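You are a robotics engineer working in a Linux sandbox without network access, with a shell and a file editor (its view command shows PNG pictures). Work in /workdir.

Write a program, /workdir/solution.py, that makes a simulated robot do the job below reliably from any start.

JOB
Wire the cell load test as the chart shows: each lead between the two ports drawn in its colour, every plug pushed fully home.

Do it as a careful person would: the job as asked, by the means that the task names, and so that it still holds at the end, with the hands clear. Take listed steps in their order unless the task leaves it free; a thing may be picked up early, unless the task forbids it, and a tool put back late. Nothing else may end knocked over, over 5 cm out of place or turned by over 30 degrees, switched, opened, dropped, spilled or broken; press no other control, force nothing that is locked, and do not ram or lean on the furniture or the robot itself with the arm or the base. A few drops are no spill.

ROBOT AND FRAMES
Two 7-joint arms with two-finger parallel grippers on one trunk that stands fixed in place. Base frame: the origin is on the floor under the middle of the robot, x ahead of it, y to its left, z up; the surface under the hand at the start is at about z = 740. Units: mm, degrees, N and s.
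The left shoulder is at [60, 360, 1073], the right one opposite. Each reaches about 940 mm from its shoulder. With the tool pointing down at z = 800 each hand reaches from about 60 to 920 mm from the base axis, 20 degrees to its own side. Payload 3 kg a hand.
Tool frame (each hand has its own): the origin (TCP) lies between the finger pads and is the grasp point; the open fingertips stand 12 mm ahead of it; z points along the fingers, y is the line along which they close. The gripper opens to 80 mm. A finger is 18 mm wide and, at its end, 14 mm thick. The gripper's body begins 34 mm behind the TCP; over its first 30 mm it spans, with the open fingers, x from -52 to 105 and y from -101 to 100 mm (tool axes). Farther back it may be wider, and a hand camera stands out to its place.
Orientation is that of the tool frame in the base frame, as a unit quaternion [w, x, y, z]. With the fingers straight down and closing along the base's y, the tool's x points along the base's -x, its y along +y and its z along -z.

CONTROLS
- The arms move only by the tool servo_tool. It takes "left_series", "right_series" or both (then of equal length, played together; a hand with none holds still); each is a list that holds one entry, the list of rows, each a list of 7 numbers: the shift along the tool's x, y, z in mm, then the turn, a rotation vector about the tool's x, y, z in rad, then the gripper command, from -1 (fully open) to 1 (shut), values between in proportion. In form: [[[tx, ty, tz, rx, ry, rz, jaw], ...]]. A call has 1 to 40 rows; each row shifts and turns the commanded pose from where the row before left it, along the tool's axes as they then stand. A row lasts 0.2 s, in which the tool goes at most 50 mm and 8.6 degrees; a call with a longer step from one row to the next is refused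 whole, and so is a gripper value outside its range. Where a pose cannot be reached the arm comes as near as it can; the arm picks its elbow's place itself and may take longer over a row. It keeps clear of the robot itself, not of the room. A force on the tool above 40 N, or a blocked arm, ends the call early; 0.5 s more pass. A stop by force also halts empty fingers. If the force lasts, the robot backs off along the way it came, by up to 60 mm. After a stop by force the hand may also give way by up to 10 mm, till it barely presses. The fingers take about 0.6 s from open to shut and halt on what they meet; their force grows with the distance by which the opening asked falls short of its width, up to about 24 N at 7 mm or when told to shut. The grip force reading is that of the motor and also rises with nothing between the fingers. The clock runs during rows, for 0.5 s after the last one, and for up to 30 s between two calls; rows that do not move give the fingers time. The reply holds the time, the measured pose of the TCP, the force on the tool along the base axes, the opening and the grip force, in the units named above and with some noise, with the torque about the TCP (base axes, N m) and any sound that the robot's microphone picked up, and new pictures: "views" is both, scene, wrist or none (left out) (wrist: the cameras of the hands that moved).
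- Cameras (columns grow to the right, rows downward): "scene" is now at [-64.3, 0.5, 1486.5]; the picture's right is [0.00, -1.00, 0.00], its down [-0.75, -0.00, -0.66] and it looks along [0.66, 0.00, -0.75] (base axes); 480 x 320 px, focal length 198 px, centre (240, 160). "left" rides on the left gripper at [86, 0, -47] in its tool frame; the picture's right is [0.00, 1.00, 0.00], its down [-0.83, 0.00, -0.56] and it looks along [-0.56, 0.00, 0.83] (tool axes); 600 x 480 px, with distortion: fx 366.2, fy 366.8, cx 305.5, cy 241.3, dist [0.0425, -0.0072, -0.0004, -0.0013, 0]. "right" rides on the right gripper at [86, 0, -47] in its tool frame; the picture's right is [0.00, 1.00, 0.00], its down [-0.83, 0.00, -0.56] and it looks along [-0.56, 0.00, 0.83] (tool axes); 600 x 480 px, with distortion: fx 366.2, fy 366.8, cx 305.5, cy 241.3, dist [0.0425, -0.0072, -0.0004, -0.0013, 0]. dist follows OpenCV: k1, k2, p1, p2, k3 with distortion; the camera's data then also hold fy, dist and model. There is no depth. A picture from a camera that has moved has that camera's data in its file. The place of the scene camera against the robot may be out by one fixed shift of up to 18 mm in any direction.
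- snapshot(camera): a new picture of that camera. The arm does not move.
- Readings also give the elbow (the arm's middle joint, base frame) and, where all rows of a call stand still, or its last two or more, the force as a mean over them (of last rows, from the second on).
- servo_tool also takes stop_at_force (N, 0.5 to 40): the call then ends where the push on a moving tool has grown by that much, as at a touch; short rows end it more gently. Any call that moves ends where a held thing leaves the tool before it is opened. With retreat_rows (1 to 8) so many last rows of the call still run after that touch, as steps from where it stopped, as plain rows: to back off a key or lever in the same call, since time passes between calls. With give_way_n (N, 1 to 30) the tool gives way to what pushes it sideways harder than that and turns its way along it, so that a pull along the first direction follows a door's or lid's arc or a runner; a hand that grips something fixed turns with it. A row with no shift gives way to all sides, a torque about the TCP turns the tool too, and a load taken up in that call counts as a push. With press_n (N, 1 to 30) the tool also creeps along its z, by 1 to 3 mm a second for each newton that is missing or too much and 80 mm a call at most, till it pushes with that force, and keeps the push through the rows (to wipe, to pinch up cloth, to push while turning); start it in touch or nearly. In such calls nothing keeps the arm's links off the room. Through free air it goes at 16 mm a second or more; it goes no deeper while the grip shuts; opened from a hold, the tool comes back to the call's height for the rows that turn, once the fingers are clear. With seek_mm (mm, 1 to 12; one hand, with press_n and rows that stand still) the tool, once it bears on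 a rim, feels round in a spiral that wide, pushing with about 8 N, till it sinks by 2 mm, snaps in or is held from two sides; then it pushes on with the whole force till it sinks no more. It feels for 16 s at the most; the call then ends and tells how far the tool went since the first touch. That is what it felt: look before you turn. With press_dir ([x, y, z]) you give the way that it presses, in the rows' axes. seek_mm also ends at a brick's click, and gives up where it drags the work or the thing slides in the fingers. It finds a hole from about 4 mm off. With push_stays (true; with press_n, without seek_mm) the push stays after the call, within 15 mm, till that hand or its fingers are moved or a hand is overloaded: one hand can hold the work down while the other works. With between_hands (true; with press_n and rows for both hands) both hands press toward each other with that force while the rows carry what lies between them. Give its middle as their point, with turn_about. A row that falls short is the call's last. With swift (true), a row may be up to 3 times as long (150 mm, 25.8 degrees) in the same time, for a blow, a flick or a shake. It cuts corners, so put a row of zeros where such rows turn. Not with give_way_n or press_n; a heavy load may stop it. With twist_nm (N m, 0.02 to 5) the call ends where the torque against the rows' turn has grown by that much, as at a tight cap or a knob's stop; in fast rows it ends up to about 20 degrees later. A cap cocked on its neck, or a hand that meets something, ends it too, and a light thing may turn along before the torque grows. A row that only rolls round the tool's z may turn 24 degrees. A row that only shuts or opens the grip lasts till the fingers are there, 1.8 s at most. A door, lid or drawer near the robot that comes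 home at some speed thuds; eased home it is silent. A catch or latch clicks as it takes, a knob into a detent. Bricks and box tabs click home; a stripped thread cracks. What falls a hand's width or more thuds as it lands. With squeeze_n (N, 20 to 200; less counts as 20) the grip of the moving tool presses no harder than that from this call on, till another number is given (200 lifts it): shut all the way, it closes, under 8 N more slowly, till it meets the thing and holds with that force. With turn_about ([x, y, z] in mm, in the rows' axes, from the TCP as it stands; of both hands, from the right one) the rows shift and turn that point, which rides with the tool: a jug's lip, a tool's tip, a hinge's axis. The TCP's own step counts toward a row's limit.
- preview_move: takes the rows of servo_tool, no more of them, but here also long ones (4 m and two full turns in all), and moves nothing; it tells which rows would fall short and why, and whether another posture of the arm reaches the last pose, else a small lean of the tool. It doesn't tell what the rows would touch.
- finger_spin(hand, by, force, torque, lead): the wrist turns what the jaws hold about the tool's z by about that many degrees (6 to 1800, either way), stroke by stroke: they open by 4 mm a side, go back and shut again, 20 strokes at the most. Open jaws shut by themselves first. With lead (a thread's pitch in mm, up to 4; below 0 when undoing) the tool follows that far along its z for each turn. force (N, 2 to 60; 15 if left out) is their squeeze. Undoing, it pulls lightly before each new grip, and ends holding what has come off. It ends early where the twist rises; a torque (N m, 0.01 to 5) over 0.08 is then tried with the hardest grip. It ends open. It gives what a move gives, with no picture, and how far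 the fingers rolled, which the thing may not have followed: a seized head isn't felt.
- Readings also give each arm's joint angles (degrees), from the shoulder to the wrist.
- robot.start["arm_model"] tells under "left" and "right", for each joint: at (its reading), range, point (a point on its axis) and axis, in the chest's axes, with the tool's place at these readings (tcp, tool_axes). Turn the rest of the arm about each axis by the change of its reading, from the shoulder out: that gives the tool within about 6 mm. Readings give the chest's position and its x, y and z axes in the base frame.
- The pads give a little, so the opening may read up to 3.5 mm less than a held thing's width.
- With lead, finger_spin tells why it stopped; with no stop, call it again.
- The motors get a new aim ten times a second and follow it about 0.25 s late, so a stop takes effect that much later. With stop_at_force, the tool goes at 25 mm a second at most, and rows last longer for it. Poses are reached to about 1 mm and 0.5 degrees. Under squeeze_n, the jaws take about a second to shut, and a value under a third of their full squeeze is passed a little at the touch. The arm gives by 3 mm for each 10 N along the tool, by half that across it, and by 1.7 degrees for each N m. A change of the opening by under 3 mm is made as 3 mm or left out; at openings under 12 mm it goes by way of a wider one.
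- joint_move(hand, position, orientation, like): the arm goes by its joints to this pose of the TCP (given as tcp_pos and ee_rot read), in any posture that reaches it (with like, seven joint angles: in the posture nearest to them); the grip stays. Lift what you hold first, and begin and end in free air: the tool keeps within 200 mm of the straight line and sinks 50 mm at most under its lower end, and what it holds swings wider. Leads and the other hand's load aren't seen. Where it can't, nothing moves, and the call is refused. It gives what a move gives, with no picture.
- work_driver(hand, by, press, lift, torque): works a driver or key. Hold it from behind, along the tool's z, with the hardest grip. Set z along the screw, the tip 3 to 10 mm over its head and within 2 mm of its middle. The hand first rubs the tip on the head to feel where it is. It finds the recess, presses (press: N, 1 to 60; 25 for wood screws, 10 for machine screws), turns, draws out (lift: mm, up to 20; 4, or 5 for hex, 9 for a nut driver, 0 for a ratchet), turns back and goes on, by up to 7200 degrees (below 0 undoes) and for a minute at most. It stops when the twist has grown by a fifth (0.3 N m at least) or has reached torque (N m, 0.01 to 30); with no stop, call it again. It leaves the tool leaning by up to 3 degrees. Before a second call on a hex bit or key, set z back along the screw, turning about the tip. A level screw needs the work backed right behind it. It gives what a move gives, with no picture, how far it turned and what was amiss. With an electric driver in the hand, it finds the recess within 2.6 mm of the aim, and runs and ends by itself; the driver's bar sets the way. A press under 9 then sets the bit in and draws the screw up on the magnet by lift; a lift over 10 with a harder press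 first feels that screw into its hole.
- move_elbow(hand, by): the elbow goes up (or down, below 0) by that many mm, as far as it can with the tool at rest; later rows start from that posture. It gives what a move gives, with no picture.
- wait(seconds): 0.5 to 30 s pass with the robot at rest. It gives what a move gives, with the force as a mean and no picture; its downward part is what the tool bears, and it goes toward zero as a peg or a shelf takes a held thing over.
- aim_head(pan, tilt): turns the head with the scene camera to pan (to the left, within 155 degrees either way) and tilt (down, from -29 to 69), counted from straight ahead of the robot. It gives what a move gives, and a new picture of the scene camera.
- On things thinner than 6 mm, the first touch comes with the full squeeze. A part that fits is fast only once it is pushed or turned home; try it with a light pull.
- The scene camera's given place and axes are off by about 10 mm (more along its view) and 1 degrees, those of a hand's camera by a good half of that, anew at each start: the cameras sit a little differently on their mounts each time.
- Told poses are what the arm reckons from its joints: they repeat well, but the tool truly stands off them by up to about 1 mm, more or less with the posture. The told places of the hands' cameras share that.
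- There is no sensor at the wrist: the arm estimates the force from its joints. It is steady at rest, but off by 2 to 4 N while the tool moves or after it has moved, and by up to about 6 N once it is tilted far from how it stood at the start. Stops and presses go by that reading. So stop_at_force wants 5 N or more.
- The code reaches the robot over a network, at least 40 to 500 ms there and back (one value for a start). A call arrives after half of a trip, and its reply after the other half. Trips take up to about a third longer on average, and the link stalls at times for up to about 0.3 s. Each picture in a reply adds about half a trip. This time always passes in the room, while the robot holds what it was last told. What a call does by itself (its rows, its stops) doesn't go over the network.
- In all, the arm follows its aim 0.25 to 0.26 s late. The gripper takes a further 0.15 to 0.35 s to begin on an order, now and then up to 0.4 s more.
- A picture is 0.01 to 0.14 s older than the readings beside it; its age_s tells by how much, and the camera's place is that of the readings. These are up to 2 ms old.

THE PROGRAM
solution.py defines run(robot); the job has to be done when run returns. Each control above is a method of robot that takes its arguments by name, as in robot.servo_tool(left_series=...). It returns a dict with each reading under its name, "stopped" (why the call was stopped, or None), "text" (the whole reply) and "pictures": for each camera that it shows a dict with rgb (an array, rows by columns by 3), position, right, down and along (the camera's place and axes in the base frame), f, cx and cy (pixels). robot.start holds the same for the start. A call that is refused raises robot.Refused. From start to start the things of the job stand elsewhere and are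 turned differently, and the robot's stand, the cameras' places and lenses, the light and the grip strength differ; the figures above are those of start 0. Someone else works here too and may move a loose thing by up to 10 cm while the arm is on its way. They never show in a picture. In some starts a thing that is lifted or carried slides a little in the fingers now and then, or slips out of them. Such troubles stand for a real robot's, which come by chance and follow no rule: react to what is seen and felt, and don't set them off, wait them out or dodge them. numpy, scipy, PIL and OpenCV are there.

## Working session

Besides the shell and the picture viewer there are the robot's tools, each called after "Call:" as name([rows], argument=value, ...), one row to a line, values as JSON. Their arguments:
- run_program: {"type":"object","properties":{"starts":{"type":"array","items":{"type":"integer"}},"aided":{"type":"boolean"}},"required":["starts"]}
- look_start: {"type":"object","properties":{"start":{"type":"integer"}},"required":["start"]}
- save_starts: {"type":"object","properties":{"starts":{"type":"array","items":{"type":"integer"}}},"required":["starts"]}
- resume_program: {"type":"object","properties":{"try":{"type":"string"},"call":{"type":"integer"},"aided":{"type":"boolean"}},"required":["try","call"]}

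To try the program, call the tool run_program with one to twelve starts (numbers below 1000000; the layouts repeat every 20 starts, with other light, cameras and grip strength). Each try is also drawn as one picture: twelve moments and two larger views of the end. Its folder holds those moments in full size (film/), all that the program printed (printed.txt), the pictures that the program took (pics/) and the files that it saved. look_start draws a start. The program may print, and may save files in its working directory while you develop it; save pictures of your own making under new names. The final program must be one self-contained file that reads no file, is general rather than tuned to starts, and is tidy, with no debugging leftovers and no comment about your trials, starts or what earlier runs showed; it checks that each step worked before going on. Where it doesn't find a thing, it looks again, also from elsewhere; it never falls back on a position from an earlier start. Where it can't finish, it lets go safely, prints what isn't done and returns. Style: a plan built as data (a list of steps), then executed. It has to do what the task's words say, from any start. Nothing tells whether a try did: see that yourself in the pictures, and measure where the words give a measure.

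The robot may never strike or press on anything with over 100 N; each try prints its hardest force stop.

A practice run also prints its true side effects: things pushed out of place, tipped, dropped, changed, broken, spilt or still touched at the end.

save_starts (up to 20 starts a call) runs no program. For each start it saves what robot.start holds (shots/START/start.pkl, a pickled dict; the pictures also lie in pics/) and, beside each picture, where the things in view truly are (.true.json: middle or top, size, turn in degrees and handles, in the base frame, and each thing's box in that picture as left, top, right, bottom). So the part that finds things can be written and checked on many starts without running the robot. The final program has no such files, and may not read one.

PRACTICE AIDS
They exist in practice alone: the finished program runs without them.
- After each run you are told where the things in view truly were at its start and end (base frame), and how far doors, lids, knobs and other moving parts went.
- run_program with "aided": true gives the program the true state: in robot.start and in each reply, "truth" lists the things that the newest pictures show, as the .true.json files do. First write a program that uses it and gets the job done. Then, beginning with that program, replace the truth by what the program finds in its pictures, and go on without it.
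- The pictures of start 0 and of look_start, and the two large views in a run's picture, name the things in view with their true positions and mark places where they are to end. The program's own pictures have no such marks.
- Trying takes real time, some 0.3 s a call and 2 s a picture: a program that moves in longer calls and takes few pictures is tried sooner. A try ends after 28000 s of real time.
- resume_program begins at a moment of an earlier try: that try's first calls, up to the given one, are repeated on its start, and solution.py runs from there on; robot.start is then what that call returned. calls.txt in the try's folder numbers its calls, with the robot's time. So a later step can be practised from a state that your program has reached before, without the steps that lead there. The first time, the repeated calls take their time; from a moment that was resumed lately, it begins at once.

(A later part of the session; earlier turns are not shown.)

Call:
resume_program(try="017_start11", call=234, aided=true)

```text
start 11: the program ran to its end; ended at 1663 s after 238 calls; force stops 0; side effects: none; picture: runs/018_start11/film.png
truly, at the start (base frame, mm): yellow test lead middle [532.0, -145.0, 743.0]; yellow test plug middle [651.0, -122.0, 746.0], turned -97.0 degrees; yellow test plug middle [654.0, -173.0, 746.0], turned -89.0 degrees; blue test lead middle [562.0, -401.0, 743.0]; blue test plug middle [684.0, -390.0, 746.0], turned -97.0 degrees; blue test plug middle [678.0, -441.0, 746.0], turned -97.0 degrees; red test lead middle [524.0, -39.0, 744.0]; red test plug middle [646.0, -32.0, 746.0], turned -98.0 degrees; red test plug middle [639.0, -83.0, 746.0], turned -99.0 degrees; green test lead middle [593.0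, -37.0, 743.0]; green test plug middle [716.0, -30.0, 746.0], turned -100.0 degrees; green test plug middle [707.0, -82.0, 746.0], turned -100.0 degrees; black test lead middle [502.0, -167.0, 743.0]; black test plug middle [615.0, -219.0, 746.0], turned -130.0 degrees; black test plug middle [581.0, -259.0, 746.0], turned -121.0 degrees; orange director element middle [587.0, -506.0, 753.0], turned -87.0 degrees
truly, at the end (base frame, mm): yellow test lead middle [682.0, -21.0, 752.0]; yellow test plug middle [768.0, 96.0, 766.0], turned -89.0 degrees; yellow test plug middle [768.0, -20.0, 766.0], turned -90.0 degrees; blue test lead middle [663.0, -4.0, 753.0]; blue test plug middle [768.0, -60.0, 766.0], turned -90.0 degrees; blue test plug middle [768.0, 56.0, 766.0], turned -89.0 degrees; red test lead middle [662.0, -158.0, 754.0]; red test plug middle [768.0, -100.0, 766.0], turned 90.0 degrees; red test plug middle [769.0, -216.0, 766.0], turned 90.0 degrees; green test lead middle [662.0, -261.0, 767.0]; green test plug middle [769.0, -256.0, 766.0], turned 90.0 degrees; green test plug middle [769.0, -332.0, 766.0], turned -90.0 degrees; black test lead middle [669.0, -263.0, 751.0]; black test plug middle [769.0, -371.0, 766.0], turned -91.0 degrees; black test plug middle [768.0, -140.0, 766.0], turned -90.0 degrees; orange director element middle [587.0, -506.0, 753.0], turned -87.0 degrees
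All ten plugs are home as the chart shows.
```

```bash
cd /workdir && cat src/a_base.py src/b_bench.py src/c_see.py
```

```text
"""Wire the cell load test: every lead between the two sockets that the chart draws in its colour.

Units are mm, degrees and N; places are in the robot's base frame unless said otherwise.
"""
from collections import Counter
from dataclasses import dataclass, replace
from itertools import combinations, permutations, product

import cv2
import numpy as np
from scipy.optimize import least_squares
from scipy.spatial.transform import Rotation

HANDS = ("left", "right")
COLOURS = ("red", "yellow", "green", "blue", "black")
SIDE = {"left": 1.0, "right": -1.0}
OTHER = {"left": "right", "right": "left"}
UP = np.array([0.0, 0.0, 1.0])

# The bench: sockets counted from the left, red and black by turns.
TABLE_Z = 740.0
SOCKET_Z = TABLE_Z + 26.0
SOCKET_OFFSETS = np.array([0, 40, 116, 156, 196, 236, 312, 352, 428, 468]) - 234.0
SOCKET_NAMES = ("VOLTS +", "VOLTS -", "CELL S+", "CELL S-", "CELL OUT+", "CELL OUT-",
                "AMPS +", "AMPS -", "LOAD +", "LOAD -")
SOCKET_RADIUS = 7.8
PANELS_HALF = 275.0
INSTRUMENT_TOPS = ((-1.5, 52.0), (38.0, 58.0), (53.0, 80.0))     # from this far behind the panels, this high
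MAT_LEFT, MAT_RIGHT, MAT_FRONT = 293.0, -308.0, 340.0

# A plug, along its axis from the middle of its body; the pin points forward.
BODY_HALF = 16.0
PIN_END = 33.0
SLEEVE_END = -27.0
SEATED_OUT = 15.5
BODY_RADIUS = 6.0
CORD_LENGTH = 350.0
LYING_Z = TABLE_Z + BODY_RADIUS

# The robot.
SHOULDER = {"left": np.array([60.0, 360.0, 1073.0]), "right": np.array([60.0, -360.0, 1073.0])}
YAW_RANGE = {"left": (-172.0, 95.0), "right": (-110.0, 172.0)}
LONGEST_STRETCH = 700.0
FINGERS_DOWN = np.diag([-1.0, 1.0, -1.0])


class Trouble(Exception):
    """A step could not be done."""


# ---------------------------------------------------------------- geometry

def heading(yaw):
    yaw = np.radians(yaw)
    return np.stack([np.cos(yaw), np.sin(yaw), np.zeros_like(yaw)], -1)


def bearing(vector):
    return np.degrees(np.arctan2(vector[..., 1], vector[..., 0]))


def length(vector):
    return np.linalg.norm(vector, axis=-1)


def wrap(angle):
    return (angle + 180.0) % 360.0 - 180.0


def ramp(value, start, end):
    """0 at start and before, 1 at end and beyond."""
    return np.clip((value - start) / (end - start), 0.0, 1.0)


def unit(vector):
    return vector / np.linalg.norm(vector, axis=-1, keepdims=True)


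def at_height(points, z):
    return np.asarray(points, float) * [1.0, 1.0, 0.0] + z * UP


def attitude(yaw=0.0, tilt=0.0, roll=0.0):
    """Tool axes with the fingers down and the camera facing yaw; tilt swings the fingers forward."""
    return Rotation.from_euler("ZYX", [yaw, -tilt, roll], degrees=True).as_matrix() @ FINGERS_DOWN


def stretch(hand, position, axes):
    """Distance from shoulder to wrist with the tool at this pose; the straight arm spans 719."""
    flange = np.asarray(position) - 207.0 * axes[:, 2] - SHOULDER[hand]
    along = flange @ axes[:, 2]
    across = length(flange - along[..., None] * axes[:, 2])
    return np.hypot(along, across - 88.0)


def look_up(image, pixels):
    """The image's values at an array of (column, row) places."""
    flat = np.asarray(pixels, np.float32).reshape(-1, 2)
    grid = np.resize(flat, (len(flat) // 256 + 1, 256, 2))
    values = cv2.remap(image, grid, None, cv2.INTER_LINEAR, borderMode=cv2.BORDER_REPLICATE)
    return values.reshape((-1,) + image.shape[2:])[:len(flat)].reshape(np.shape(pixels)[:-1] + image.shape[2:])


class View:
    """A picture with its camera, corrected by the measured error of the camera's mount."""

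    def __init__(self, picture, mount=np.zeros(6)):
        self.picture = picture
        self.rgb = np.ascontiguousarray(picture["rgb"])
        u, _, vt = np.linalg.svd(np.array([picture[k] for k in ("right", "down", "along")]).T)
        told = u @ vt
        self.position = np.array(picture["position"], float) + told @ mount[:3]
        self.axes = told @ Rotation.from_rotvec(mount[3:], degrees=True).as_matrix()
        self.matrix = np.array([[picture["f"], 0.0, picture["cx"]],
                                [0.0, picture.get("fy", picture["f"]), picture["cy"]],
                                [0.0, 0.0, 1.0]])
        self.distortion = np.array(picture.get("dist", np.zeros(5)), float)
        self.hidden = np.zeros(self.rgb.shape[:2], np.uint8)

    def hide(self, corners):
        """Marks the part of the picture that a body with these corners covers."""
        cv2.fillConvexPoly(self.hidden, cv2.convexHull(np.rint(self.project(corners)).astype(np.int32)), 1)

    def project(self, points):
        """Pixels of points; those behind or far beside the camera land far outside the picture."""
        local = (np.asarray(points, float) - self.position) @ self.axes
        depth = np.maximum(local[..., 2], 1e-3)
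        x, y = (np.clip(local[..., i] / depth, -1.6, 1.6) for i in (0, 1))
        k1, k2, p1, p2, k3 = self.distortion
        r2 = x * x + y * y
        gain = 1 + r2 * (k1 + r2 * (k2 + r2 * k3))
        bent = np.stack([x * gain + 2 * p1 * x * y + p2 * (r2 + 2 * x * x),
                         y * gain + 2 * p2 * x * y + p1 * (r2 + 2 * y * y)], -1)
        return bent * self.matrix.diagonal()[:2] + self.matrix[:2, 2]

    def rays(self, pixels):
        flat = cv2.undistortPoints(np.asarray(pixels, float).reshape(-1, 1, 2),
                                   self.matrix, self.distortion).reshape(-1, 2)
        return unit(np.c_[flat, np.ones(len(flat))] @ self.axes.T)

    def shows(self, points, margin=1.0):
        pixels = self.project(points)
        size = np.array(self.rgb.shape[1::-1]) - 1
        return np.all((pixels >= margin) & (pixels <= size - margin), axis=-1)

    def meets(self, point, z):
        """Where the line of sight to a point is at this height."""
        ray = point - self.position
        return self.position + ray * (z - self.position[2]) / ray[2]

    def in_sight(self, points):
        return self.shows(points) & (self.sample(points, self.hidden) == 0)

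    def sample(self, points, image=None):
        """The picture (or an image of its size) at the pixels of an array of points."""
        image = self.rgb.astype(np.float32) if image is None else image
        return look_up(image, self.project(points))


@dataclass
class Bench:
    """The row of sockets: its middle, and the direction in which plugs go in."""
    middle: np.ndarray
    yaw: float

    @property
    def inward(self):
        return heading(self.yaw)

    @property
    def leftward(self):
        return heading(self.yaw + 90.0)

    @property
    def sockets(self):
        return self.middle - SOCKET_OFFSETS[:, None] * self.leftward

    def place(self, out, left, z):
        """The point that far out from the panels and that far left of the row's middle."""
        out, left, z = (np.asarray(v, float)[..., None] for v in (out, left, z))
        return at_height(self.middle, 0.0) - out * self.inward + left * self.leftward + z * UP

    def out(self, points):
        return (self.middle - np.asarray(points)) @ self.inward

    def left(self, points):
        return (np.asarray(points) - self.middle) @ self.leftward

    def off_mat(self, points):
        """How far points lie outside the mat."""
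        out, left = self.out(points), self.left(points)
        return np.maximum.reduce([0.0 * out, -out, out - MAT_FRONT, left - MAT_LEFT, MAT_RIGHT - left])


# ---------------------------------------------------------------- seeing the instruments

def log_colour(rgb):
    return np.log(np.asarray(rgb, np.float32) + 8.0)


def find_bench(view):
    """The pose of the socket row that fits a picture from above best, and how well it fits."""
    cell = 2.0
    xs, ys = np.arange(450.0, 1000.0, cell), np.arange(-750.0, 750.0, cell)
    grid = np.stack(np.meshgrid(xs, ys, [SOCKET_Z], indexing="ij"), -1)[:, :, 0]
    colour = cv2.GaussianBlur(log_colour(view.sample(grid)), (0, 0), 1.3)
    seen = view.shows(grid, 12)

    def stands_out(value):
        return np.minimum(value - np.roll(value, 8, 1), value - np.roll(value, -8, 1)) * seen

    # Red sockets lack green, black ones lack every colour; both against the panel to each side.
    red = np.minimum(stands_out(colour[..., 0] - colour[..., 1]), stands_out(-colour[..., 1]))
    black = np.minimum(stands_out(-colour[..., 1]), stands_out(-colour[..., 0]) + 0.15)
    marks = [cv2.dilate(np.clip(m / 0.3, -0.3, 1.0), np.ones((3, 3))) for m in (red, black)]
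    best = (-1.0, None)
    for yaw in np.arange(-24.0, 24.1, 1.0):
        total = np.zeros(seen.shape, np.float32)
        for index, offset in enumerate(SOCKET_OFFSETS):
            shift = np.rint(offset * heading(yaw + 90.0)[:2] / cell).astype(int)
            total += np.roll(marks[index % 2], shift, (0, 1))
        total = cv2.GaussianBlur(total, (0, 0), 0.8)
        peak = np.unravel_index(total.argmax(), total.shape)
        if total[peak] > best[0]:
            best = (float(total[peak]), Bench(grid[peak].copy(), float(yaw)))
    return best[1], best[0]


def find_socket(view, bench, guess, reach):
    """The middle of the socket disc within reach of a guess on the panels' plane, or None."""
    angles = np.linspace(0, 2 * np.pi, 40, endpoint=False)
    spokes = np.cos(angles)[:, None] * bench.leftward + np.sin(angles)[:, None] * UP
    image = cv2.GaussianBlur(log_colour(view.rgb), (0, 0), 0.7)
    steps = np.arange(-reach, reach + 0.1, 1.0)
    tries = (guess + steps[:, None, None] * bench.leftward + steps[None, :, None] * UP).reshape(-1, 1, 3)
    inner, outer = (view.sample(tries + r * spokes, image) for r in (6.0, 9.6))
    contrast = np.linalg.norm(inner - outer, axis=-1)
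    centre = tries[np.percentile(contrast, 20, axis=1).argmax(), 0]

    radii = np.arange(5.2, 10.5, 0.2)
    design = np.c_[np.cos(angles), np.sin(angles), np.ones(len(angles))]
    smooth = cv2.GaussianBlur(view.rgb.astype(np.float32), (0, 0), 0.7)
    for _ in range(3):
        points = centre + spokes[:, None] * radii[:, None]
        if not view.shows(points).all():
            return None
        edge = np.linalg.norm(np.gradient(view.sample(points, smooth), axis=1), axis=2)
        edge = np.maximum(edge - 0.6 * edge.max(1, keepdims=True), 1e-6)
        rim = edge @ radii / edge.sum(1)
        weight = np.ones(len(angles))
        for _ in range(6):
            fit = np.linalg.lstsq(design * weight[:, None], rim * weight, rcond=None)[0]
            error = rim - design @ fit
            weight = 1 / np.sqrt(1 + (error / 0.2) ** 2)
        centre = centre + fit[0] * bench.leftward + fit[1] * UP
    round_enough = np.mean(np.abs(error) < 0.35) > 0.8 and abs(fit[2] - SOCKET_RADIUS) < 0.9
    return centre if round_enough else None


def sight_sockets(view, bench, reach):
    """Pixels of the free sockets that the view shows well, by their number."""
    found = {}
    for index, socket in enumerate(bench.sockets):
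        ray = socket - view.position
        if view.shows(socket, 10) and np.linalg.norm(ray) < 330 and unit(ray) @ bench.inward > 0.45:
            centre = find_socket(view, bench, socket, reach)
            if centre is not None:
                found[index] = view.project(centre)
    return found


def fit_mount(pictures, bench):
    """A hand camera's mount error and the row's pose as that hand sees it, and the misfit in px."""
    mount = np.zeros(6)
    for reach in (14, 4):
        sightings = [sight_sockets(View(picture, mount), bench, reach) for picture in pictures]
        if sum(len(found) >= 2 for found in sightings) < 5:
            raise Trouble("too few sockets seen to calibrate the camera")

        def misfit(x):
            sockets = Bench(x[6:9], x[9]).sockets
            errors = [(View(picture, x[:6]).project(sockets[list(found)]) - list(found.values())).ravel()
                      for picture, found in zip(pictures, sightings) if found]
            return np.concatenate(errors + [x[:3] / 12.0, x[3:6] / 1.5, [(x[8] - SOCKET_Z) / 0.7]])

        fit = least_squares(misfit, np.r_[mount, bench.middle, bench.yaw], loss="soft_l1", f_scale=0.7)
        mount, bench = fit.x[:6], Bench(fit.x[6:9], float(fit.x[9]))
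    return mount, bench, float(np.median(np.abs(fit.fun[:-7])))


# ---------------------------------------------------------------- reading the chart

# How much of the paper's red, green and blue each ink takes away.
INKS = unit(np.array([[0.15, 1.0, 1.0], [0.02, 0.12, 1.0], [1.0, 0.25, 0.75], [1.0, 0.6, 0.02], [1.0, 1.0, 1.0]]))


def read_chart(view):
    """The colour drawn at each port from left to right, or None.

    A line across the paper just under the drawn instruments cuts one stroke for each port.
    """
    upright = view.rgb[::-1, ::-1] if view.axes[2, 1] > 0 else view.rgb
    colour = cv2.GaussianBlur(log_colour(upright), (1, 5), 1.2)
    paper = cv2.morphologyEx(colour, cv2.MORPH_CLOSE, np.ones((1, 15), np.uint8))
    light = paper.min(2)
    white = (light > np.percentile(light, 95) - 0.45) & (paper.max(2) - light < 0.25)
    ink = (paper - colour) * white[..., None]
    columns = np.arange(ink.shape[1])
    votes = {}
    for slope in np.arange(-0.1, 0.101, 0.02):
        for row in range(32, ink.shape[0] - 32):
            line = ink[np.rint(row + slope * (columns - columns.mean())).astype(int), columns]
            ends = np.flatnonzero(np.diff(np.r_[0, line.max(1) > 0.45, 0])).reshape(-1, 2)
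            if len(ends) == len(SOCKET_NAMES):
                names = tuple(COLOURS[np.argmax(INKS @ line[a:b].sum(0))] for a, b in ends)
                if all(names.count(name) == 2 for name in COLOURS):
                    votes[names] = votes.get(names, 0) + 1
    if votes and max(votes.values()) >= max(8, 0.8 * sum(votes.values())):
        return max(votes, key=votes.get)
    return None


# ---------------------------------------------------------------- seeing the leads

# Colours against the mat's, as logarithms of red/green, blue/green and green, with their spreads.
# The five leads come first, then the mat, then the other things around.
TINTS = np.array([[1.28, 0.14, -0.66], [0.51, -1.05, 0.30], [-0.45, -0.35, 0.00], [-0.13, 0.76, -0.26],
                  [0.35, 0.18, -0.95], [0.00, 0.00, -0.10], [0.42, 0.18, 0.15], [0.66, -0.10, 0.20],
                  [0.85, -0.15, -1.20], [1.00, -0.75, 0.00], [0.62, 0.04, -0.50]], np.float32)
SPREADS = np.array([[0.26, 0.16, 0.35], [0.14, 0.30, 0.35], [0.17, 0.11, 0.40], [0.15, 0.20, 0.35],
                    [0.12, 0.10, 0.30], [0.10, 0.08, 0.35], [0.12, 0.10, 0.35], [0.10, 0.10, 0.40],
                    [0.16, 0.14, 0.45], [0.15, 0.25, 0.40], [0.17, 0.08, 0.28]], np.float32)
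MAT = len(COLOURS)


def shares(view):
    """For each pixel, the part that each of the five leads has in it."""
    colour = log_colour(cv2.GaussianBlur(view.rgb.astype(np.float32), (0, 0), 0.6))
    tint = np.stack([colour[..., 0] - colour[..., 1], colour[..., 2] - colour[..., 1], colour[..., 1]], -1)
    coarse = tint[::4, ::4].reshape(-1, 3)
    greenish = (np.abs(coarse[:, 0] + 0.5) < 0.25) & (np.abs(coarse[:, 1] + 0.15) < 0.13)
    tint -= np.median(coarse[greenish] if greenish.sum() > 50 else coarse, axis=0)
    misfit = tint ** 2 @ (SPREADS ** -2).T - 2 * tint @ (TINTS / SPREADS ** 2).T + ((TINTS / SPREADS) ** 2).sum(1)
    likely = np.exp(-0.35 * (misfit - misfit.min(-1, keepdims=True)))
    parts = likely[..., :MAT] * ((view.hidden == 0) / likely.sum(-1))[..., None]

    # At a lead's blurred edge a pixel is partly mat; unmixing the two keeps bright leads from looking fat.
    def linear(tints):
        return np.exp(np.stack([tints[..., 0] + tints[..., 2], tints[..., 1] + tints[..., 2], tints[..., 2]], -1))

    for index in range(COLOURS.index("black")):
        mix = linear(tint) @ np.linalg.pinv(np.array([linear(TINTS[index]), np.ones(3)], np.float32))
        parts[..., index] *= ramp(mix[..., 0] / np.maximum(mix.sum(-1), 0.05), 0.2, 0.7)
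    parts[..., -1] = ramp(parts[..., -1], 0.12, 0.6)
    return parts.astype(np.float32)


@dataclass(eq=False)
class Plug:
    """A plug: the middle of its body and where its pin points."""
    colour: str
    centre: np.ndarray
    yaw: float
    score: float = 0.0

    def point(self, along, aside=0.0):
        along, aside = (np.asarray(v, float)[..., None] for v in (along, aside))
        return self.centre + along * heading(self.yaw) + aside * heading(self.yaw + 90.0)


# Patches round a plug's middle (along, aside) and what the lead's colour there counts for.
# The first two are the body's flanks, of which only the poorer counts: a cord cannot fill both.
PLUG_PATCHES = ((np.arange(-13, 13.1, 2), (-4.5, -3.0), 0.6),
                (np.arange(-13, 13.1, 2), (3.0, 4.5), 0.6),
                (np.arange(-13, 13.1, 2), (-1.0, 1.0), 0.2),
                (np.arange(-25, -17, 2), (-1.5, 0.0, 1.5), 0.12),
                (np.arange(-35, -26, 2), (-1.0, 0.0, 1.0), 0.08),
                (np.arange(-13, 13.1, 2), (-10.5, -8.5, 8.5, 10.5), -0.6),
                (np.arange(21, 27.1, 2), (-5.0, -3.5, 3.5, 5.0), -0.25),
                (np.arange(-28, -21, 2), (-7.0, -5.5, 5.5, 7.0), -0.15),
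                (np.arange(37, 46, 2), (-3.0, 0.0, 3.0), -0.12))
SHOULDER_SEEN = 12.5        # seen from behind and above, a body starts to narrow this far behind its middle


class Scene:
    """A view, sorted into the leads' colours."""

    def __init__(self, view, bench):
        self.view, self.bench = view, bench
        self.shares = shares(view)

    def leads(self, points):
        """For each of an array of points, how likely it shows each of the five leads."""
        leads = self.view.sample(points, self.shares) * self.view.shows(points)[..., None]
        dark_edge = (self.bench.left(points) > MAT_LEFT - 3.0) | (self.bench.out(points) > MAT_FRONT - 3.0)
        leads[dark_edge, COLOURS.index("black")] = 0.0
        return leads

    def share(self, points, colour):
        return self.leads(points)[..., COLOURS.index(colour)]

    def match(self, plug, shifts, turns):
        """The best fitting pose among the plug's, shifted and turned by these amounts."""
        half = 60.0
        patch = plug.point(*np.meshgrid(*[np.arange(-half, half + 0.1)] * 2))
        leads = self.leads(patch)
        own = leads[..., COLOURS.index(plug.colour)]
        covered = own + 0.5 * (leads.sum(-1) - own)
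        offsets = np.stack(np.meshgrid(shifts, shifts), -1).reshape(-1, 1, 2) + half
        turned = Plug(plug.colour, np.zeros(3), turns[:, None, None])
        terms = []
        for along, aside, weight in PLUG_PATCHES:
            spots = turned.point(*(axis.ravel() for axis in np.meshgrid(along, aside)))[..., :2] + offsets
            terms.append(weight * look_up(covered if weight > 0 else np.ascontiguousarray(own), spots).mean(-1))
        scores = np.minimum(terms[0], terms[1]) + sum(terms[2:])
        turn, shift = np.unravel_index(scores.argmax(), scores.shape)
        return Plug(plug.colour, plug.point(*(offsets[shift, 0] - half)), wrap(plug.yaw + turns[turn]), float(scores.max()))

    def refine(self, plug):
        """Centres the pose on the edges of the body, as far as they are free."""
        along, across = np.arange(-13.0, 13.1, 1.0), np.arange(-10.0, 10.01, 0.25)
        for _ in range(3):
            cuts = self.share(plug.point(along[:, None], across[None, :]), plug.colour)
            width = cuts.sum(1) * 0.25
            middle = cuts @ across * 0.25 / np.maximum(width, 1e-3)
            good = np.abs(width - np.clip(np.median(width), 11.0, 14.0)) < 1.2
            if good.sum() < 8 or np.ptp(along[good]) < 14:
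                break
            slope, offset = np.polyfit(along[good], middle[good], 1)
            steps = np.arange(-24.0, 24.01, 0.25)
            flanks = self.share(plug.point(steps[:, None], offset + slope * steps[:, None] + [-4.6, 4.6]), plug.colour).mean(1)
            shift = flanks @ steps / flanks.sum() if abs(flanks.sum() * 0.25 - 2 * BODY_HALF - 2) < 4.5 else 0.0
            plug = Plug(plug.colour, plug.point(shift, offset), wrap(plug.yaw + np.degrees(np.arctan(slope))), plug.score)
        return plug

    def locate(self, plug):
        """The exact pose of a plug that is expected about here, or None."""
        plug = self.match(plug, np.arange(-10, 10.1, 2), np.arange(-18, 18.1, 6))
        plug = self.match(plug, np.arange(-2, 2.1, 1), np.arange(-4, 4.1, 2))
        return self.refine(plug) if plug.score > 0.62 else None

    def stands_out(self, plug):
        """How far the rear of a plug's body is behind where it would be at this pose; None if it is hidden."""
        steps = np.arange(6.0, 32.0, 0.25)
        leads = self.leads(plug.point(-steps[:, None], np.arange(-8.0, 8.1, 0.25)) - 4.5 * UP)
        width = leads[..., COLOURS.index(plug.colour)].sum(1) * 0.25
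        rear = np.argmax(width < width[:12].mean() - 2.2)
        foreign = (leads.sum((1, 2)) * 0.25 - width)[:rear + 12]
        clear = rear and 10.0 < width[:12].mean() < 14.5 and foreign.max() < 3.0
        return steps[rear] - SHOULDER_SEEN if clear else None

    def find_plugs(self, colour, grid, leads):
        """The plugs of a colour within a map of the leads, on a grid of 1 mm on the table."""
        own = np.ascontiguousarray(leads[..., COLOURS.index(colour)])
        body = cv2.getStructuringElement(cv2.MORPH_ELLIPSE, (9, 9)).astype(np.float32)
        thick = cv2.filter2D(own, -1, body / body.sum())
        thick = np.where(thick > 0.62, cv2.GaussianBlur(own, (0, 0), 7.0), 0.0)
        thick[cv2.blur(own, (41, 41)) > 0.6] = 0.0
        plugs = []
        for _ in range(14):
            peak = np.unravel_index(thick.argmax(), thick.shape)
            if thick[peak] < 0.2:
                break
            cv2.circle(thick, peak[::-1], 12, 0.0, -1)
            plug = self.match(Plug(colour, grid[peak], 0.0), np.arange(-8, 8.1, 2), np.arange(0, 360, 12))
            plug = self.match(plug, np.arange(-3, 3.1, 1), np.arange(-9, 9.1, 3))
            if plug.score > 0.45:
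                plugs.append(self.refine(plug))
        return distinct(plugs)


def distinct(plugs):
    """The plugs, best first, without repeated sightings of one and the same."""
    kept = []
    for plug in sorted(plugs, key=lambda p: -p.score):
        axis = plug.point(np.array([-10.0, 0.0, 10.0]))
        if all(other.colour != plug.colour
               or np.linalg.norm(other.point(np.arange(-24.0, 17.0, 4.0))[:, None] - axis, axis=-1).min() > 8.0
               for other in kept):
            kept.append(plug)
    return kept
```

```bash
cd /workdir && cat src/d_table.py src/d_z_plan.py
```

```text
# ---------------------------------------------------------------- the state of the bench

def seated_plug(bench, socket, colour=""):
    return Plug(colour, bench.sockets[socket] - SEATED_OUT * bench.inward, bench.yaw)


def cord_curve(one, other):
    """The line that a cord is likely to take between two plugs."""
    start, end = (plug.point(SLEEVE_END) for plug in (one, other))
    t = np.linspace(0.0, 1.0, 21)[:, None]
    handle = 200.0
    for _ in range(6):
        curve = ((1 - t) ** 3 * start + 3 * t * (1 - t) ** 2 * (start - handle * heading(one.yaw))
                 + 3 * t ** 2 * (1 - t) * (end - handle * heading(other.yaw)) + t ** 3 * end)
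        handle *= (CORD_LENGTH / length(np.diff(curve, axis=0)).sum()) ** 1.5
    return curve


def trace_cord(seen, plug, reach=CORD_LENGTH):
    """The cord as far as it can be followed from a plug: a pose every 5 mm, facing back to the plug."""
    own = COLOURS.index(plug.colour)
    turns = np.arange(-24.0, 24.1, 3.0)
    trail, unseen = [Plug(plug.colour, at_height(plug.point(SLEEVE_END), TABLE_Z + 3.0), plug.yaw)], 0
    while len(trail) <= reach / 5.0 and unseen < 5:
        tries = Plug(plug.colour, trail[-1].centre, trail[-1].yaw + turns[:, None])
        leads = seen.leads(tries.point(np.arange(-18.0, -2.0, 2.0))).mean(1)
        score = 0.75 * leads[:, own] + 0.25 * leads.sum(1) + 0.1 - 0.003 * np.abs(turns)
        unseen = unseen + 1 if leads[:, own].max() < 0.25 else 0
        weight = np.maximum(score - 0.8 * score.max(), 0.0)
        yaw = wrap(trail[-1].yaw + weight @ turns / weight.sum())
        trail.append(Plug(plug.colour, trail[-1].centre - 5.0 * heading(yaw), yaw))
    return trail[:len(trail) - unseen]


class Table:
    """What a survey shows: which sockets hold their plug, where the loose plugs lie, and all cords."""

    def __init__(self, scenes, bench, wiring, plugged, setbacks):
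        self.scenes, self.bench, self.wiring, self.setbacks = scenes, bench, wiring, setbacks
        self.grid = bench.place(*np.meshgrid(np.arange(0.0, 380.0), np.arange(-420.0, 420.0), indexing="ij"), LYING_Z)
        distances = np.array([length(self.grid - scene.view.position) + 1e3 * ~scene.view.in_sight(self.grid)
                              for scene in scenes])
        maps = [scene.leads(self.grid - 2.0 * UP) * (bench.out(self.grid) > 4.0)[..., None] for scene in scenes]
        self.map = np.choose(distances.argmin(0)[..., None], maps)
        maps = [leads * (distance < distances.min(0) + 60.0)[..., None] for leads, distance in zip(maps, distances)]
        self.seated = {socket: seated_plug(bench, socket, wiring[socket]) for socket in plugged if self.holds_plug(socket)}
        self.loose = {}
        for colour in COLOURS:
            found = [replace(plug, score=self.trust(plug))
                     for scene, leads in zip(scenes, maps) for plug in scene.find_plugs(colour, self.grid, leads)
                     if not self.is_seated(plug, scene.view)]
            self.loose[colour] = [plug for plug in distinct(found) if plug.score > 0.55][:len(self.free_sockets(colour))]

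    def holds_plug(self, socket):
        """False if the pictures show that the plug has left its socket."""
        body = seated_plug(self.bench, socket).point(np.arange(-13.0, 6.0, 2.0)[:, None], np.array([-3.5, 0.0, 3.5]))
        seen = [scene.leads(body).mean((0, 1)) for scene in self.scenes if scene.view.in_sight(body).all()]
        own = COLOURS.index(self.wiring[socket])
        return max((0.4 * leads[own] + 0.6 * leads.sum() for leads in seen), default=1.0) > 0.5

    def is_seated(self, plug, view):
        """Whether a sighting is that of a plug in a socket, taken for one on the mat."""
        raised = view.meets(plug.centre, SOCKET_Z)
        return any(length(other.point(np.arange(-30.0, 21.0, 5.0)) - raised).min() < 8.0
                   for other in self.seated.values() if other.colour == plug.colour)

    def failures(self, plug):
        """How often a try at this plug has failed where it lies now."""
        return sum(other.colour == plug.colour and length(other.centre - plug.centre) < 8.0 for other in self.setbacks)

    def trust(self, plug):
        return plug.score - 0.02 * self.failures(plug) - 0.15 * ramp(self.bench.off_mat(plug.centre), 0.0, 15.0)

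    def sockets(self, colour):
        return tuple(socket for socket, drawn in enumerate(self.wiring) if drawn == colour)

    def free_sockets(self, colour):
        return [socket for socket in self.sockets(colour) if socket not in self.seated]

    def plugs(self):
        return [plug for plugs in self.loose.values() for plug in plugs] + list(self.seated.values())

    def others(self, plug):
        return [other for other in self.plugs() if other is not plug]

    def partner(self, plug):
        return next((other for other in self.others(plug) if other.colour == plug.colour), None)

    def missing(self):
        return [colour for colour in COLOURS if len(self.loose[colour]) < len(self.free_sockets(colour))]

    def at(self, image, points):
        """An image on the survey's grid, read at points."""
        return look_up(image, np.stack([self.bench.left(points) + 420.0, self.bench.out(points)], -1))

    def leads(self, points):
        return self.at(self.map, points)

    def trail(self, plug, reach=CORD_LENGTH):
        """The traced cord of a loose plug, or of one in a socket."""
        view = min((scene.view for scene in self.scenes), key=lambda view: length(view.position - plug.centre))
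        return trace_cord(self, replace(plug, centre=view.meets(plug.centre, LYING_Z)), reach)

    def covers(self):
        """The pairs of colours (upper, lower) of which one lies across the other."""
        lines = {colour: np.vstack([pose.point(-np.arange(5.0)) for plug in self.plugs() if plug.colour == colour
                                    for pose in self.trail(plug, 0.55 * CORD_LENGTH)])
                 for colour in {plug.colour for plug in self.plugs()}}
        pairs = set()
        for one, other in combinations(lines, 2):
            for crossing in lines[one][length(lines[one][:, None] - lines[other]).min(1) < 1.0]:
                shown = [np.percentile(self.leads(line[length(line - crossing) < 7.0])[:, COLOURS.index(colour)], 15)
                         for colour, line in ((one, lines[one]), (other, lines[other]))]
                pairs.add((one, other) if shown[0] > shown[1] else (other, one))
        return pairs

    def far_apart(self, one, other):
        """Whether two plugged-in leads would be stretched if they were linked like a chain."""
        first, second = (SOCKET_OFFSETS[list(self.sockets(colour))].mean() for colour in (one, other))
        return abs(first - second) > CORD_LENGTH - 110.0

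    def linked(self):
        """The colours of finished leads that are far apart but meet, and so pull at each other."""
        finished = [colour for colour in COLOURS if not self.free_sockets(colour)]
        return {colour for pair in combinations(finished, 2) for colour in pair if self.far_apart(*pair)
                and (self.clearance(pair[:1]) + self.clearance(pair[1:]) < 4.0)[self.bench.out(self.grid) > 50.0].any()}

    def clearance(self, colours):
        """An image of the distance to the nearest lead of these colours."""
        taken = self.map[..., [COLOURS.index(colour) for colour in colours]].sum(-1) > 0.5
        taken = cv2.morphologyEx(taken.astype(np.uint8), cv2.MORPH_OPEN, np.ones((2, 2), np.uint8))
        return cv2.distanceTransform(1 - taken, cv2.DIST_L2, 3)

    def loop_clearance(self, colour):
        """An image of the distance to the part of the mat that a lead will cover once it is plugged in."""
        ends = [seated_plug(self.bench, socket) for socket in self.sockets(colour)]
        outline = np.vstack([ends[0].point(BODY_HALF), cord_curve(*ends), ends[1].point(BODY_HALF)])
        corners = np.c_[self.bench.left(outline) + 420.0, self.bench.out(outline)]
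        free = cv2.fillPoly(np.ones(self.grid.shape[:2], np.uint8), [np.rint(corners).astype(np.int32)], 0)
        return cv2.distanceTransform(free, cv2.DIST_L2, 3)


# ---------------------------------------------------------------- choosing a grasp

GRASP_Z = TABLE_Z + 15.7
CORD_GRASP_Z = TABLE_Z + 12.9
HOVER_Z = TABLE_Z + 80.0
FINGER_THICKNESS = 14.5

# Points on the gripper's underside, camera and fingers, in tool axes.
GRIPPER_HULL = np.array([(x, y, -34.0) for x in (-22.0, 22.0) for y in np.linspace(-101.0, 101.0, 41)]
                        + [(x, y, -40.0) for x in (-52.0, 70.0, 88.0, 105.0) for y in (-20.0, 20.0)]
                        + [(x, y, -25.0) for x in (-11.0, 11.0) for y in (-36.0, 36.0)])
# Tilt and roll of the hand at a grasp; a roll lifts one end of the gripper over the instruments.
LEANS = ((0.0, 0.0), (6.0, 0.0), (12.0, 0.0), (0.0, -7.0), (0.0, 7.0))


@dataclass
class Grasp:
    """A hand's hold on a plug's body or, not firmly, on its cord."""
    hand: str
    jaws: Plug              # where the tool is and which way it faces
    along: float            # how far ahead of the plug's middle that is
    tilt: float
    roll: float
    opening: float
    clutter: np.ndarray     # how much of each lead is in the fingers' way; 1 or more in all rules it out
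    cost: float

    @property
    def firm(self):
        return self.along > -BODY_HALF

    def place(self, plug):
        """Where the tool is when it holds the plug at this pose."""
        return plug.point(self.along) + (self.jaws.centre[2] - LYING_Z) * UP

    def reaches(self, bench, plug):
        return can_pose(bench, self.hand, self.place(plug), plug.yaw, self.tilt)

    def can_insert(self, bench, socket):
        return -11.0 < self.along < 5.0 and self.reaches(bench, seated_plug(bench, socket))


def can_pose(bench, hand, position, yaw, tilt, roll=0.0):
    """Whether the arm reaches the pose with the gripper clear of the instruments."""
    low, high = YAW_RANGE[hand]
    axes = attitude(yaw, tilt, roll)
    hull = position + GRIPPER_HULL @ axes.T
    hull = hull[np.abs(bench.left(hull)) < PANELS_HALF]
    knocks = any(((bench.out(hull) < -back) & (hull[:, 2] < TABLE_Z + top)).any() for back, top in INSTRUMENT_TOPS)
    return low <= wrap(yaw) <= high and stretch(hand, position, axes) < LONGEST_STRETCH and not knocks


def clutter(seen, held, jaws, opening, others):
    """How much of each lead is in the way of fingers that come down round a plug's body or a cord."""
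    on_body = jaws.centre[2] == GRASP_Z
    along, aside = np.meshgrid(np.arange(-11.0, 11.1), np.arange(-30.0, 30.1), indexing="ij")
    points = at_height(jaws.point(along, aside), LYING_Z if on_body else TABLE_Z + 3.0)
    leads = seen.leads(points)
    off_axis = np.abs((points - held.centre) @ heading(held.yaw + 90.0))
    leads[off_axis < (8.5 if on_body else 5.5), COLOURS.index(held.colour)] = 0.0
    covered = np.abs(aside) < opening / 2 + FINGER_THICKNESS
    # Fingers on a plug's body stay just above cords that lie flat; fingers on a cord do not.
    weight = np.select([off_axis < 4.0, np.abs(aside) < opening / 2 + 1.0, covered],
                       [1 / 25.0, 1 / 130.0, 1 / 700.0] if on_body else [1 / 25.0, 1 / 25.0, 1 / 30.0], 0.0)
    amounts = np.einsum("ij,ijk->k", weight, np.where(leads > 0.5, leads, 0.0))
    for other in others:
        offset = points[covered & (np.abs(along) < 10.0)] - other.centre
        ahead, beside = offset @ heading(other.yaw), np.abs(offset @ heading(other.yaw + 90.0))
        stiff_from = SLEEVE_END if other.centre[2] < GRASP_Z else SLEEVE_END - 25.0
        inside = ((np.abs(ahead) < BODY_HALF + 1.0) & (beside < BODY_RADIUS + 1.2)
                  | (ahead > stiff_from) & (ahead < PIN_END) & (beside < 4.0))
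        amounts[COLOURS.index(other.colour)] += inside.sum() / 28.0
    return amounts


def find_grasps(seen, bench, plug, others, setbacks):
    """The ways to take a lying plug, cheapest first."""
    holds = [(plug, Plug(plug.colour, at_height(plug.point(along), GRASP_Z), wrap(plug.yaw + skew)), along,
              17.0 + 0.45 * abs(skew), abs(along + 2.0) / 40.0 + abs(skew) / 80.0)
             for along, skew in product((-2.0, -6.0, 3.0, -10.0, 11.0), (0.0, -12.0, 12.0, -24.0, 24.0))]
    holds += [(pose, replace(pose, centre=at_height(pose.centre, CORD_GRASP_Z)), SLEEVE_END - 5.0 * index,
               14.0, 0.9 + index / 25.0) for index, pose in enumerate(trace_cord(seen, plug, 55.0)) if index % 2]
    found = []
    for held, jaws, along, opening, cost in holds:
        amounts = clutter(seen, held, jaws, opening, others)
        for failed in setbacks:
            if failed.colour == plug.colour and length(failed.centre - plug.point(-25.0)) < 65.0:
                amounts[COLOURS.index(plug.colour)] += 0.7 if length(failed.centre - jaws.centre) < 14.0 else 0.26
        for hand, (tilt, roll) in product(HANDS, LEANS if held is plug else LEANS[:1]):
            if can_pose(bench, hand, jaws.centre, jaws.yaw, tilt, roll):
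                comfort = tilt / 80.0 + abs(roll) / 30.0 + stretch(hand, jaws.centre, FINGERS_DOWN) / 1e4
                found.append(Grasp(hand, jaws, along, tilt, roll, opening, amounts, cost + amounts.sum() + comfort))
    return sorted(found, key=lambda grasp: grasp.cost)


def hooked_length(seen, plug):
    """How far a plug has to be drawn back to come out from under other cords."""
    along = np.arange(SLEEVE_END, PIN_END + 4.0)
    leads = seen.leads(plug.point(along[:, None], np.array([-4.5, -3.5, 3.5, 4.5])))
    foreign = np.delete(leads, COLOURS.index(plug.colour), -1).sum(-1).mean(1)
    crossed = np.convolve(foreign, np.ones(5), "same") > 1.6
    return PIN_END + 5.0 - along[crossed][0] if crossed.any() else 0.0


# ---------------------------------------------------------------- planning

SLACK_REACH = 310.0     # two plugs of a lead can be this far apart without dragging each other
RUN_UP = 35.0           # a plug is drawn forward this far as it is laid down, to straighten the cord
TOW_HEIGHT = 440.0      # a lead that is lifted this high by one plug hangs free
LOOP_MARGIN = 18.0      # a loose plug has to lie this far from where a finished lead will hang


@dataclass
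class Step:
    """One thing to do: the Job's method of that name, called with these arguments."""
    action: str
    arguments: tuple = ()
    colour: str = ""
    cost: float = 0.0


def haul_cost(plug, goal, partner):
    """What it costs to take a plug to a goal (or an array of goals), given where the lead's other plug is."""
    cost = length(goal.centre - plug.centre) / 1500.0 + np.abs(goal.yaw - plug.yaw) / 900.0
    if partner is None:
        return cost
    bend = cord_curve(plug, partner)[10]
    start = bearing(plug.centre - bend)
    swing, to_partner = (wrap(bearing(other.centre - bend) - start) for other in (goal, partner))
    passes_partner = (swing * to_partner > 0) & (np.abs(swing) > abs(to_partner))
    return cost + 0.8 * passes_partner + np.maximum(length(goal.centre - partner.centre) - SLACK_REACH, 0.0) / 120.0


def resting_poses(plug, partner):
    """Poses in which a plug will stay put, with the cord's line and a cost for each.

    The cord is springy; it rests as two straight legs and a bend, curving the way that it does now.
    """
    bend = cord_curve(plug, partner)[10]
    way = np.sign(np.cross(plug.centre - bend, partner.centre - bend)[2]) or 1.0
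    swing, leg, radius, angle = (axis.ravel()[:, None] for axis in np.meshgrid(
        np.arange(-72.0, 72.1, 8.0), np.arange(60.0, 211.0, 15.0), (27.0, 38.0), np.arange(60.0, 191.0, 10.0)))
    along = np.linspace(0.0, CORD_LENGTH, 35)
    arc = radius * np.radians(angle)
    yaws = partner.yaw + 180.0 + swing * ramp(along, 0.0, 40.0) + way * angle * np.clip((along - leg) / arc, 0.0, 1.0)
    cords = at_height(partner.point(SLEEVE_END), LYING_Z) + np.cumsum(heading(yaws[:, 1:]) * along[1], axis=1)
    spots = Plug(plug.colour, cords[:, -1] - SLEEVE_END * heading(yaws[:, -1]), yaws[:, -1])
    cost = (np.abs(swing) / 150.0 + 2.0 * ramp(CORD_LENGTH - leg - arc, 70.0, 20.0))[:, 0]
    unforced = length(cords[:, len(along) // 2] - at_height(bend, LYING_Z)) - 0.55 * length(spots.centre - plug.centre)
    return spots, cords[:, 1::2], cost + np.maximum(unforced, 0.0) / 40.0


class Planner:
    """Orders the work: upper leads first, and no finished lead may come to lie on a plug that is still loose."""

    def __init__(self, table, tried):
        self.table, self.bench, self.tried = table, table.bench, tried
        self.unfinished = [colour for colour in COLOURS if table.loose[colour] or len(table.free_sockets(colour)) == 1]
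        self.loops = {colour: table.loop_clearance(colour) for colour in self.unfinished}
        self.covers = table.covers()
        loose = [plug for colour in self.unfinished for plug in table.loose[colour]]
        self.grasps = {plug: find_grasps(table, self.bench, plug, table.others(plug), table.setbacks) for plug in loose}
        self.direct = {(plug, socket): [grasp for grasp in self.grasps[plug] if grasp.can_insert(self.bench, socket)]
                       for plug in loose for socket in table.free_sockets(plug.colour)}
        self.intrudes = {(plug, colour) for plug in loose for colour in self.unfinished
                         if self.loop_distance(plug, colour) < LOOP_MARGIN and tried["shift", plug.colour] < 4}
        self.pairs = {colour: self.pair_up(colour) if table.loose[colour] else [] for colour in self.unfinished}
        threaded = {lower for upper, lower in self.covers if upper not in self.unfinished and table.far_apart(upper, lower)
                    and len(table.loose[lower]) == 2 and not tried["tow", lower]}
        self.to_tow = threaded.union(table.missing())

    def loop_distance(self, plug, colour):
        return np.minimum(*(self.table.at(self.loops[colour], plug.point(along)) for along in (-12.0, 20.0)))

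    def side(self, colour):
        """1 for a lead that belongs on the left of the bench, -1 for one on the right."""
        return -np.sign(SOCKET_OFFSETS[list(self.table.sockets(colour))].mean())

    def pair_up(self, colour):
        """A lead's loose plugs in their best order, each with its socket and the cost of getting there."""
        plugs, options = self.table.loose[colour], []
        for order, sockets in product(permutations(plugs), permutations(self.table.free_sockets(colour), len(plugs))):
            partner, pairs = self.table.partner(order[0]), []
            for plug, socket in zip(order, sockets):
                goal = seated_plug(self.bench, socket)
                pairs.append((plug, socket, float(haul_cost(plug, goal, partner))))
                partner = goal
            options.append(pairs)
        return min(options, key=lambda pairs: sum(cost for _, _, cost in pairs))

    def steps_for(self, order):
        """The steps that finish the leads in this order."""
        steps, shifted, lifted = [], set(), set()

        def free(grasps, gone):
            staying = np.array([colour not in gone for colour in COLOURS])
            return (grasp for grasp in grasps if grasp.clutter @ staying < 1.0)

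        def upset(colour, gone):
            """The cost of pulling a lead from under others, which drags those along."""
            uppers = {(upper, colour) for upper in order[len(gone):]} & self.covers - lifted
            lifted.update(uppers)
            return 1.8 * len(uppers)

        def can_tow(plug, gone):
            return plug not in self.grasps or any(grasp.firm for grasp in free(self.grasps[plug], gone))

        def shift(plug, socket, gone):
            """Lays a plug where it is out of the way of the leads that are finished before its own."""
            grasp, partner = next(free(self.grasps[plug], gone), None), self.table.partner(plug)
            step = Step("shift", (plug, socket, order[len(gone):order.index(plug.colour)]), plug.colour,
                        7.0 if grasp is None else 1.0 if grasp.firm else 2.0)
            if grasp is None and partner and can_tow(partner, gone):
                step = Step("tow", (partner,), plug.colour, 4.5)
            steps.append(replace(step, cost=step.cost + upset(plug.colour, gone)))
            shifted.add(plug)

        for index, colour in enumerate(order):
            gone = order[:index]
            handles = [plug for plug in self.table.plugs() if plug.colour == colour in self.to_tow and can_tow(plug, gone)]
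            if handles:
                handle = min(handles, key=lambda plug: abs(self.bench.left(plug.centre) - self.side(colour) * MAT_LEFT))
                steps.append(Step("tow", (handle,), colour, 4.5 if colour in self.table.missing() else 0.0))
                continue
            for later in order[index + 1:]:
                for plug, socket, _ in self.pairs[later]:
                    if plug not in shifted and (plug, colour) in self.intrudes:
                        shift(plug, socket, gone)
            for plug, socket, cost in self.pairs[colour]:
                if plug not in shifted and next(free(self.direct[plug, socket], gone), None) is None:
                    shift(plug, socket, gone)
                waiting = 0.2 * index * (len(self.table.free_sockets(colour)) == 1)
                steps.append(Step("plug_in", (plug, socket), colour,
                                  waiting + upset(colour, gone) + cost * (plug not in shifted)))
        return steps

    def plan(self):
        """The cheapest list of steps that finishes all leads in sight; awkward steps are better left for later."""
        for colour in sorted(self.table.linked(), key=lambda colour: (self.tried["unlink", colour], self.side(colour))):
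            if self.tried["unlink", colour] < 2:
                return [Step("unlink", self.table.sockets(colour)[::int(-self.side(colour))], colour)]
        return min((self.steps_for(order) for order in permutations(self.unfinished)),
                   key=lambda steps: sum(step.cost * (1.0 + 0.3 / (1 + index)) for index, step in enumerate(steps)))

    def choose_spot(self, plug, socket, grasp, before):
        """Where to lay a plug: with room round it, within reach of its socket and outside these leads' loops."""
        table, bench = self.table, self.bench
        partner, goal = table.partner(plug), seated_plug(bench, socket)
        if partner is None:
            partner = Plug(plug.colour, plug.point(0.0, 50.0), plug.yaw)
        spots, cords, cost = resting_poses(plug, partner)
        room = table.clearance([colour for colour in COLOURS if colour != plug.colour])
        unfinished = table.clearance([colour for colour in self.unfinished if colour != plug.colour])
        strangers = np.array([other.centre for colour in COLOURS if colour != plug.colour
                              for other in table.loose[colour]] + [goal.centre + 1e3 * UP])
        ends = [seated_plug(bench, other).centre for other in table.free_sockets(plug.colour)]

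        cost += length(spots.centre - plug.centre) / 1500.0 + 2.0 * ramp(length(spots.centre - plug.centre), 25.0, 10.0)
        cost += 2.0 * ramp(np.min([table.at(room, spots.point(along)) for along in (-14.0, 0.0, 14.0)], axis=0), 24.0, 4.0)
        cost += 0.7 * ramp(np.min([table.at(room, spots.point(along)) for along in (-26.0, 28.0, 42.0)], axis=0), 12.0, 2.0)
        cost += 2.0 * ramp(length(spots.centre - partner.centre), 55.0, 35.0)
        cost += sum(2.5 * ramp(self.loop_distance(spots, colour), LOOP_MARGIN + 22.0, LOOP_MARGIN) for colour in before)
        cost += sum(np.maximum(length(spots.centre - end) - SLACK_REACH + 60.0, 0.0) for end in ends) / 400.0
        cost += ramp(bench.out(spots.centre), 250.0, 300.0) + ramp(bench.out(spots.centre), 110.0, 70.0)
        cost += 1.5 * ramp(length(cords[:, :, None] - strangers).min(1), 40.0, 15.0).sum(1)
        cost += 0.15 * ramp(table.at(unfinished, cords), 12.0, 4.0).sum(1)
        cost += bench.off_mat(cords).max(1) / 80.0 + ramp(bench.out(cords[:, 3:]).min(1), 60.0, 20.0)
        cost += ramp(np.abs(bench.left(cords)).max(1), MAT_LEFT, MAT_LEFT + 40.0)
        inside = (np.abs(bench.left(spots.centre)) < MAT_LEFT - 15.0) & (np.abs(bench.out(spots.centre) - 185.0) < 120.0)

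        best = (np.inf, None)
        for index in np.flatnonzero(inside)[cost[inside].argsort()]:
            spot = Plug(plug.colour, spots.centre[index], wrap(spots.yaw[index]))
            if cost[index] >= best[0]:
                break
            if grasp.reaches(bench, spot) and grasp.reaches(bench, replace(spot, centre=spot.point(-RUN_UP))):
                direct = any(all(can_pose(bench, hand, pose.centre + 10.0 * UP, pose.yaw, 6.0) for pose in (spot, goal))
                             for hand in HANDS)
                best = min(best, (cost[index] + 2.0 * (not direct), spot), key=lambda entry: entry[0])
        if best[1] is None:
            raise Trouble(f"no place to lay the {plug.colour} plug")
        return best[1]

    def choose_tow(self, plug, grasp):
        """Where to lift a lead and where to lay the held plug then, so that it lies along the mat's free front."""
        bench, side, options = self.bench, SIDE[grasp.hand], []
        room = self.table.clearance([colour for colour in COLOURS if colour != plug.colour])
        for left, out in product(side * np.arange(90.0, 211.0, 20.0), (210.0, 235.0)):
            foot = bench.place(out + 20.0, left, LYING_Z)
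            spot = Plug(plug.colour, bench.place(out, left - 310.0 * side, LYING_Z), bench.yaw - 85.0 * side)
            if grasp.reaches(bench, spot):
                line = np.linspace(foot + 50.0 * bench.inward, spot.point(PIN_END), 12)
                options.append((ramp(self.table.at(room, line), 40.0, 5.0).sum() - abs(left) / 100.0, foot, spot))
        if not options:
            raise Trouble(f"no place to lay the {plug.colour} lead")
        return min(options, key=lambda option: option[0])[1:]
```

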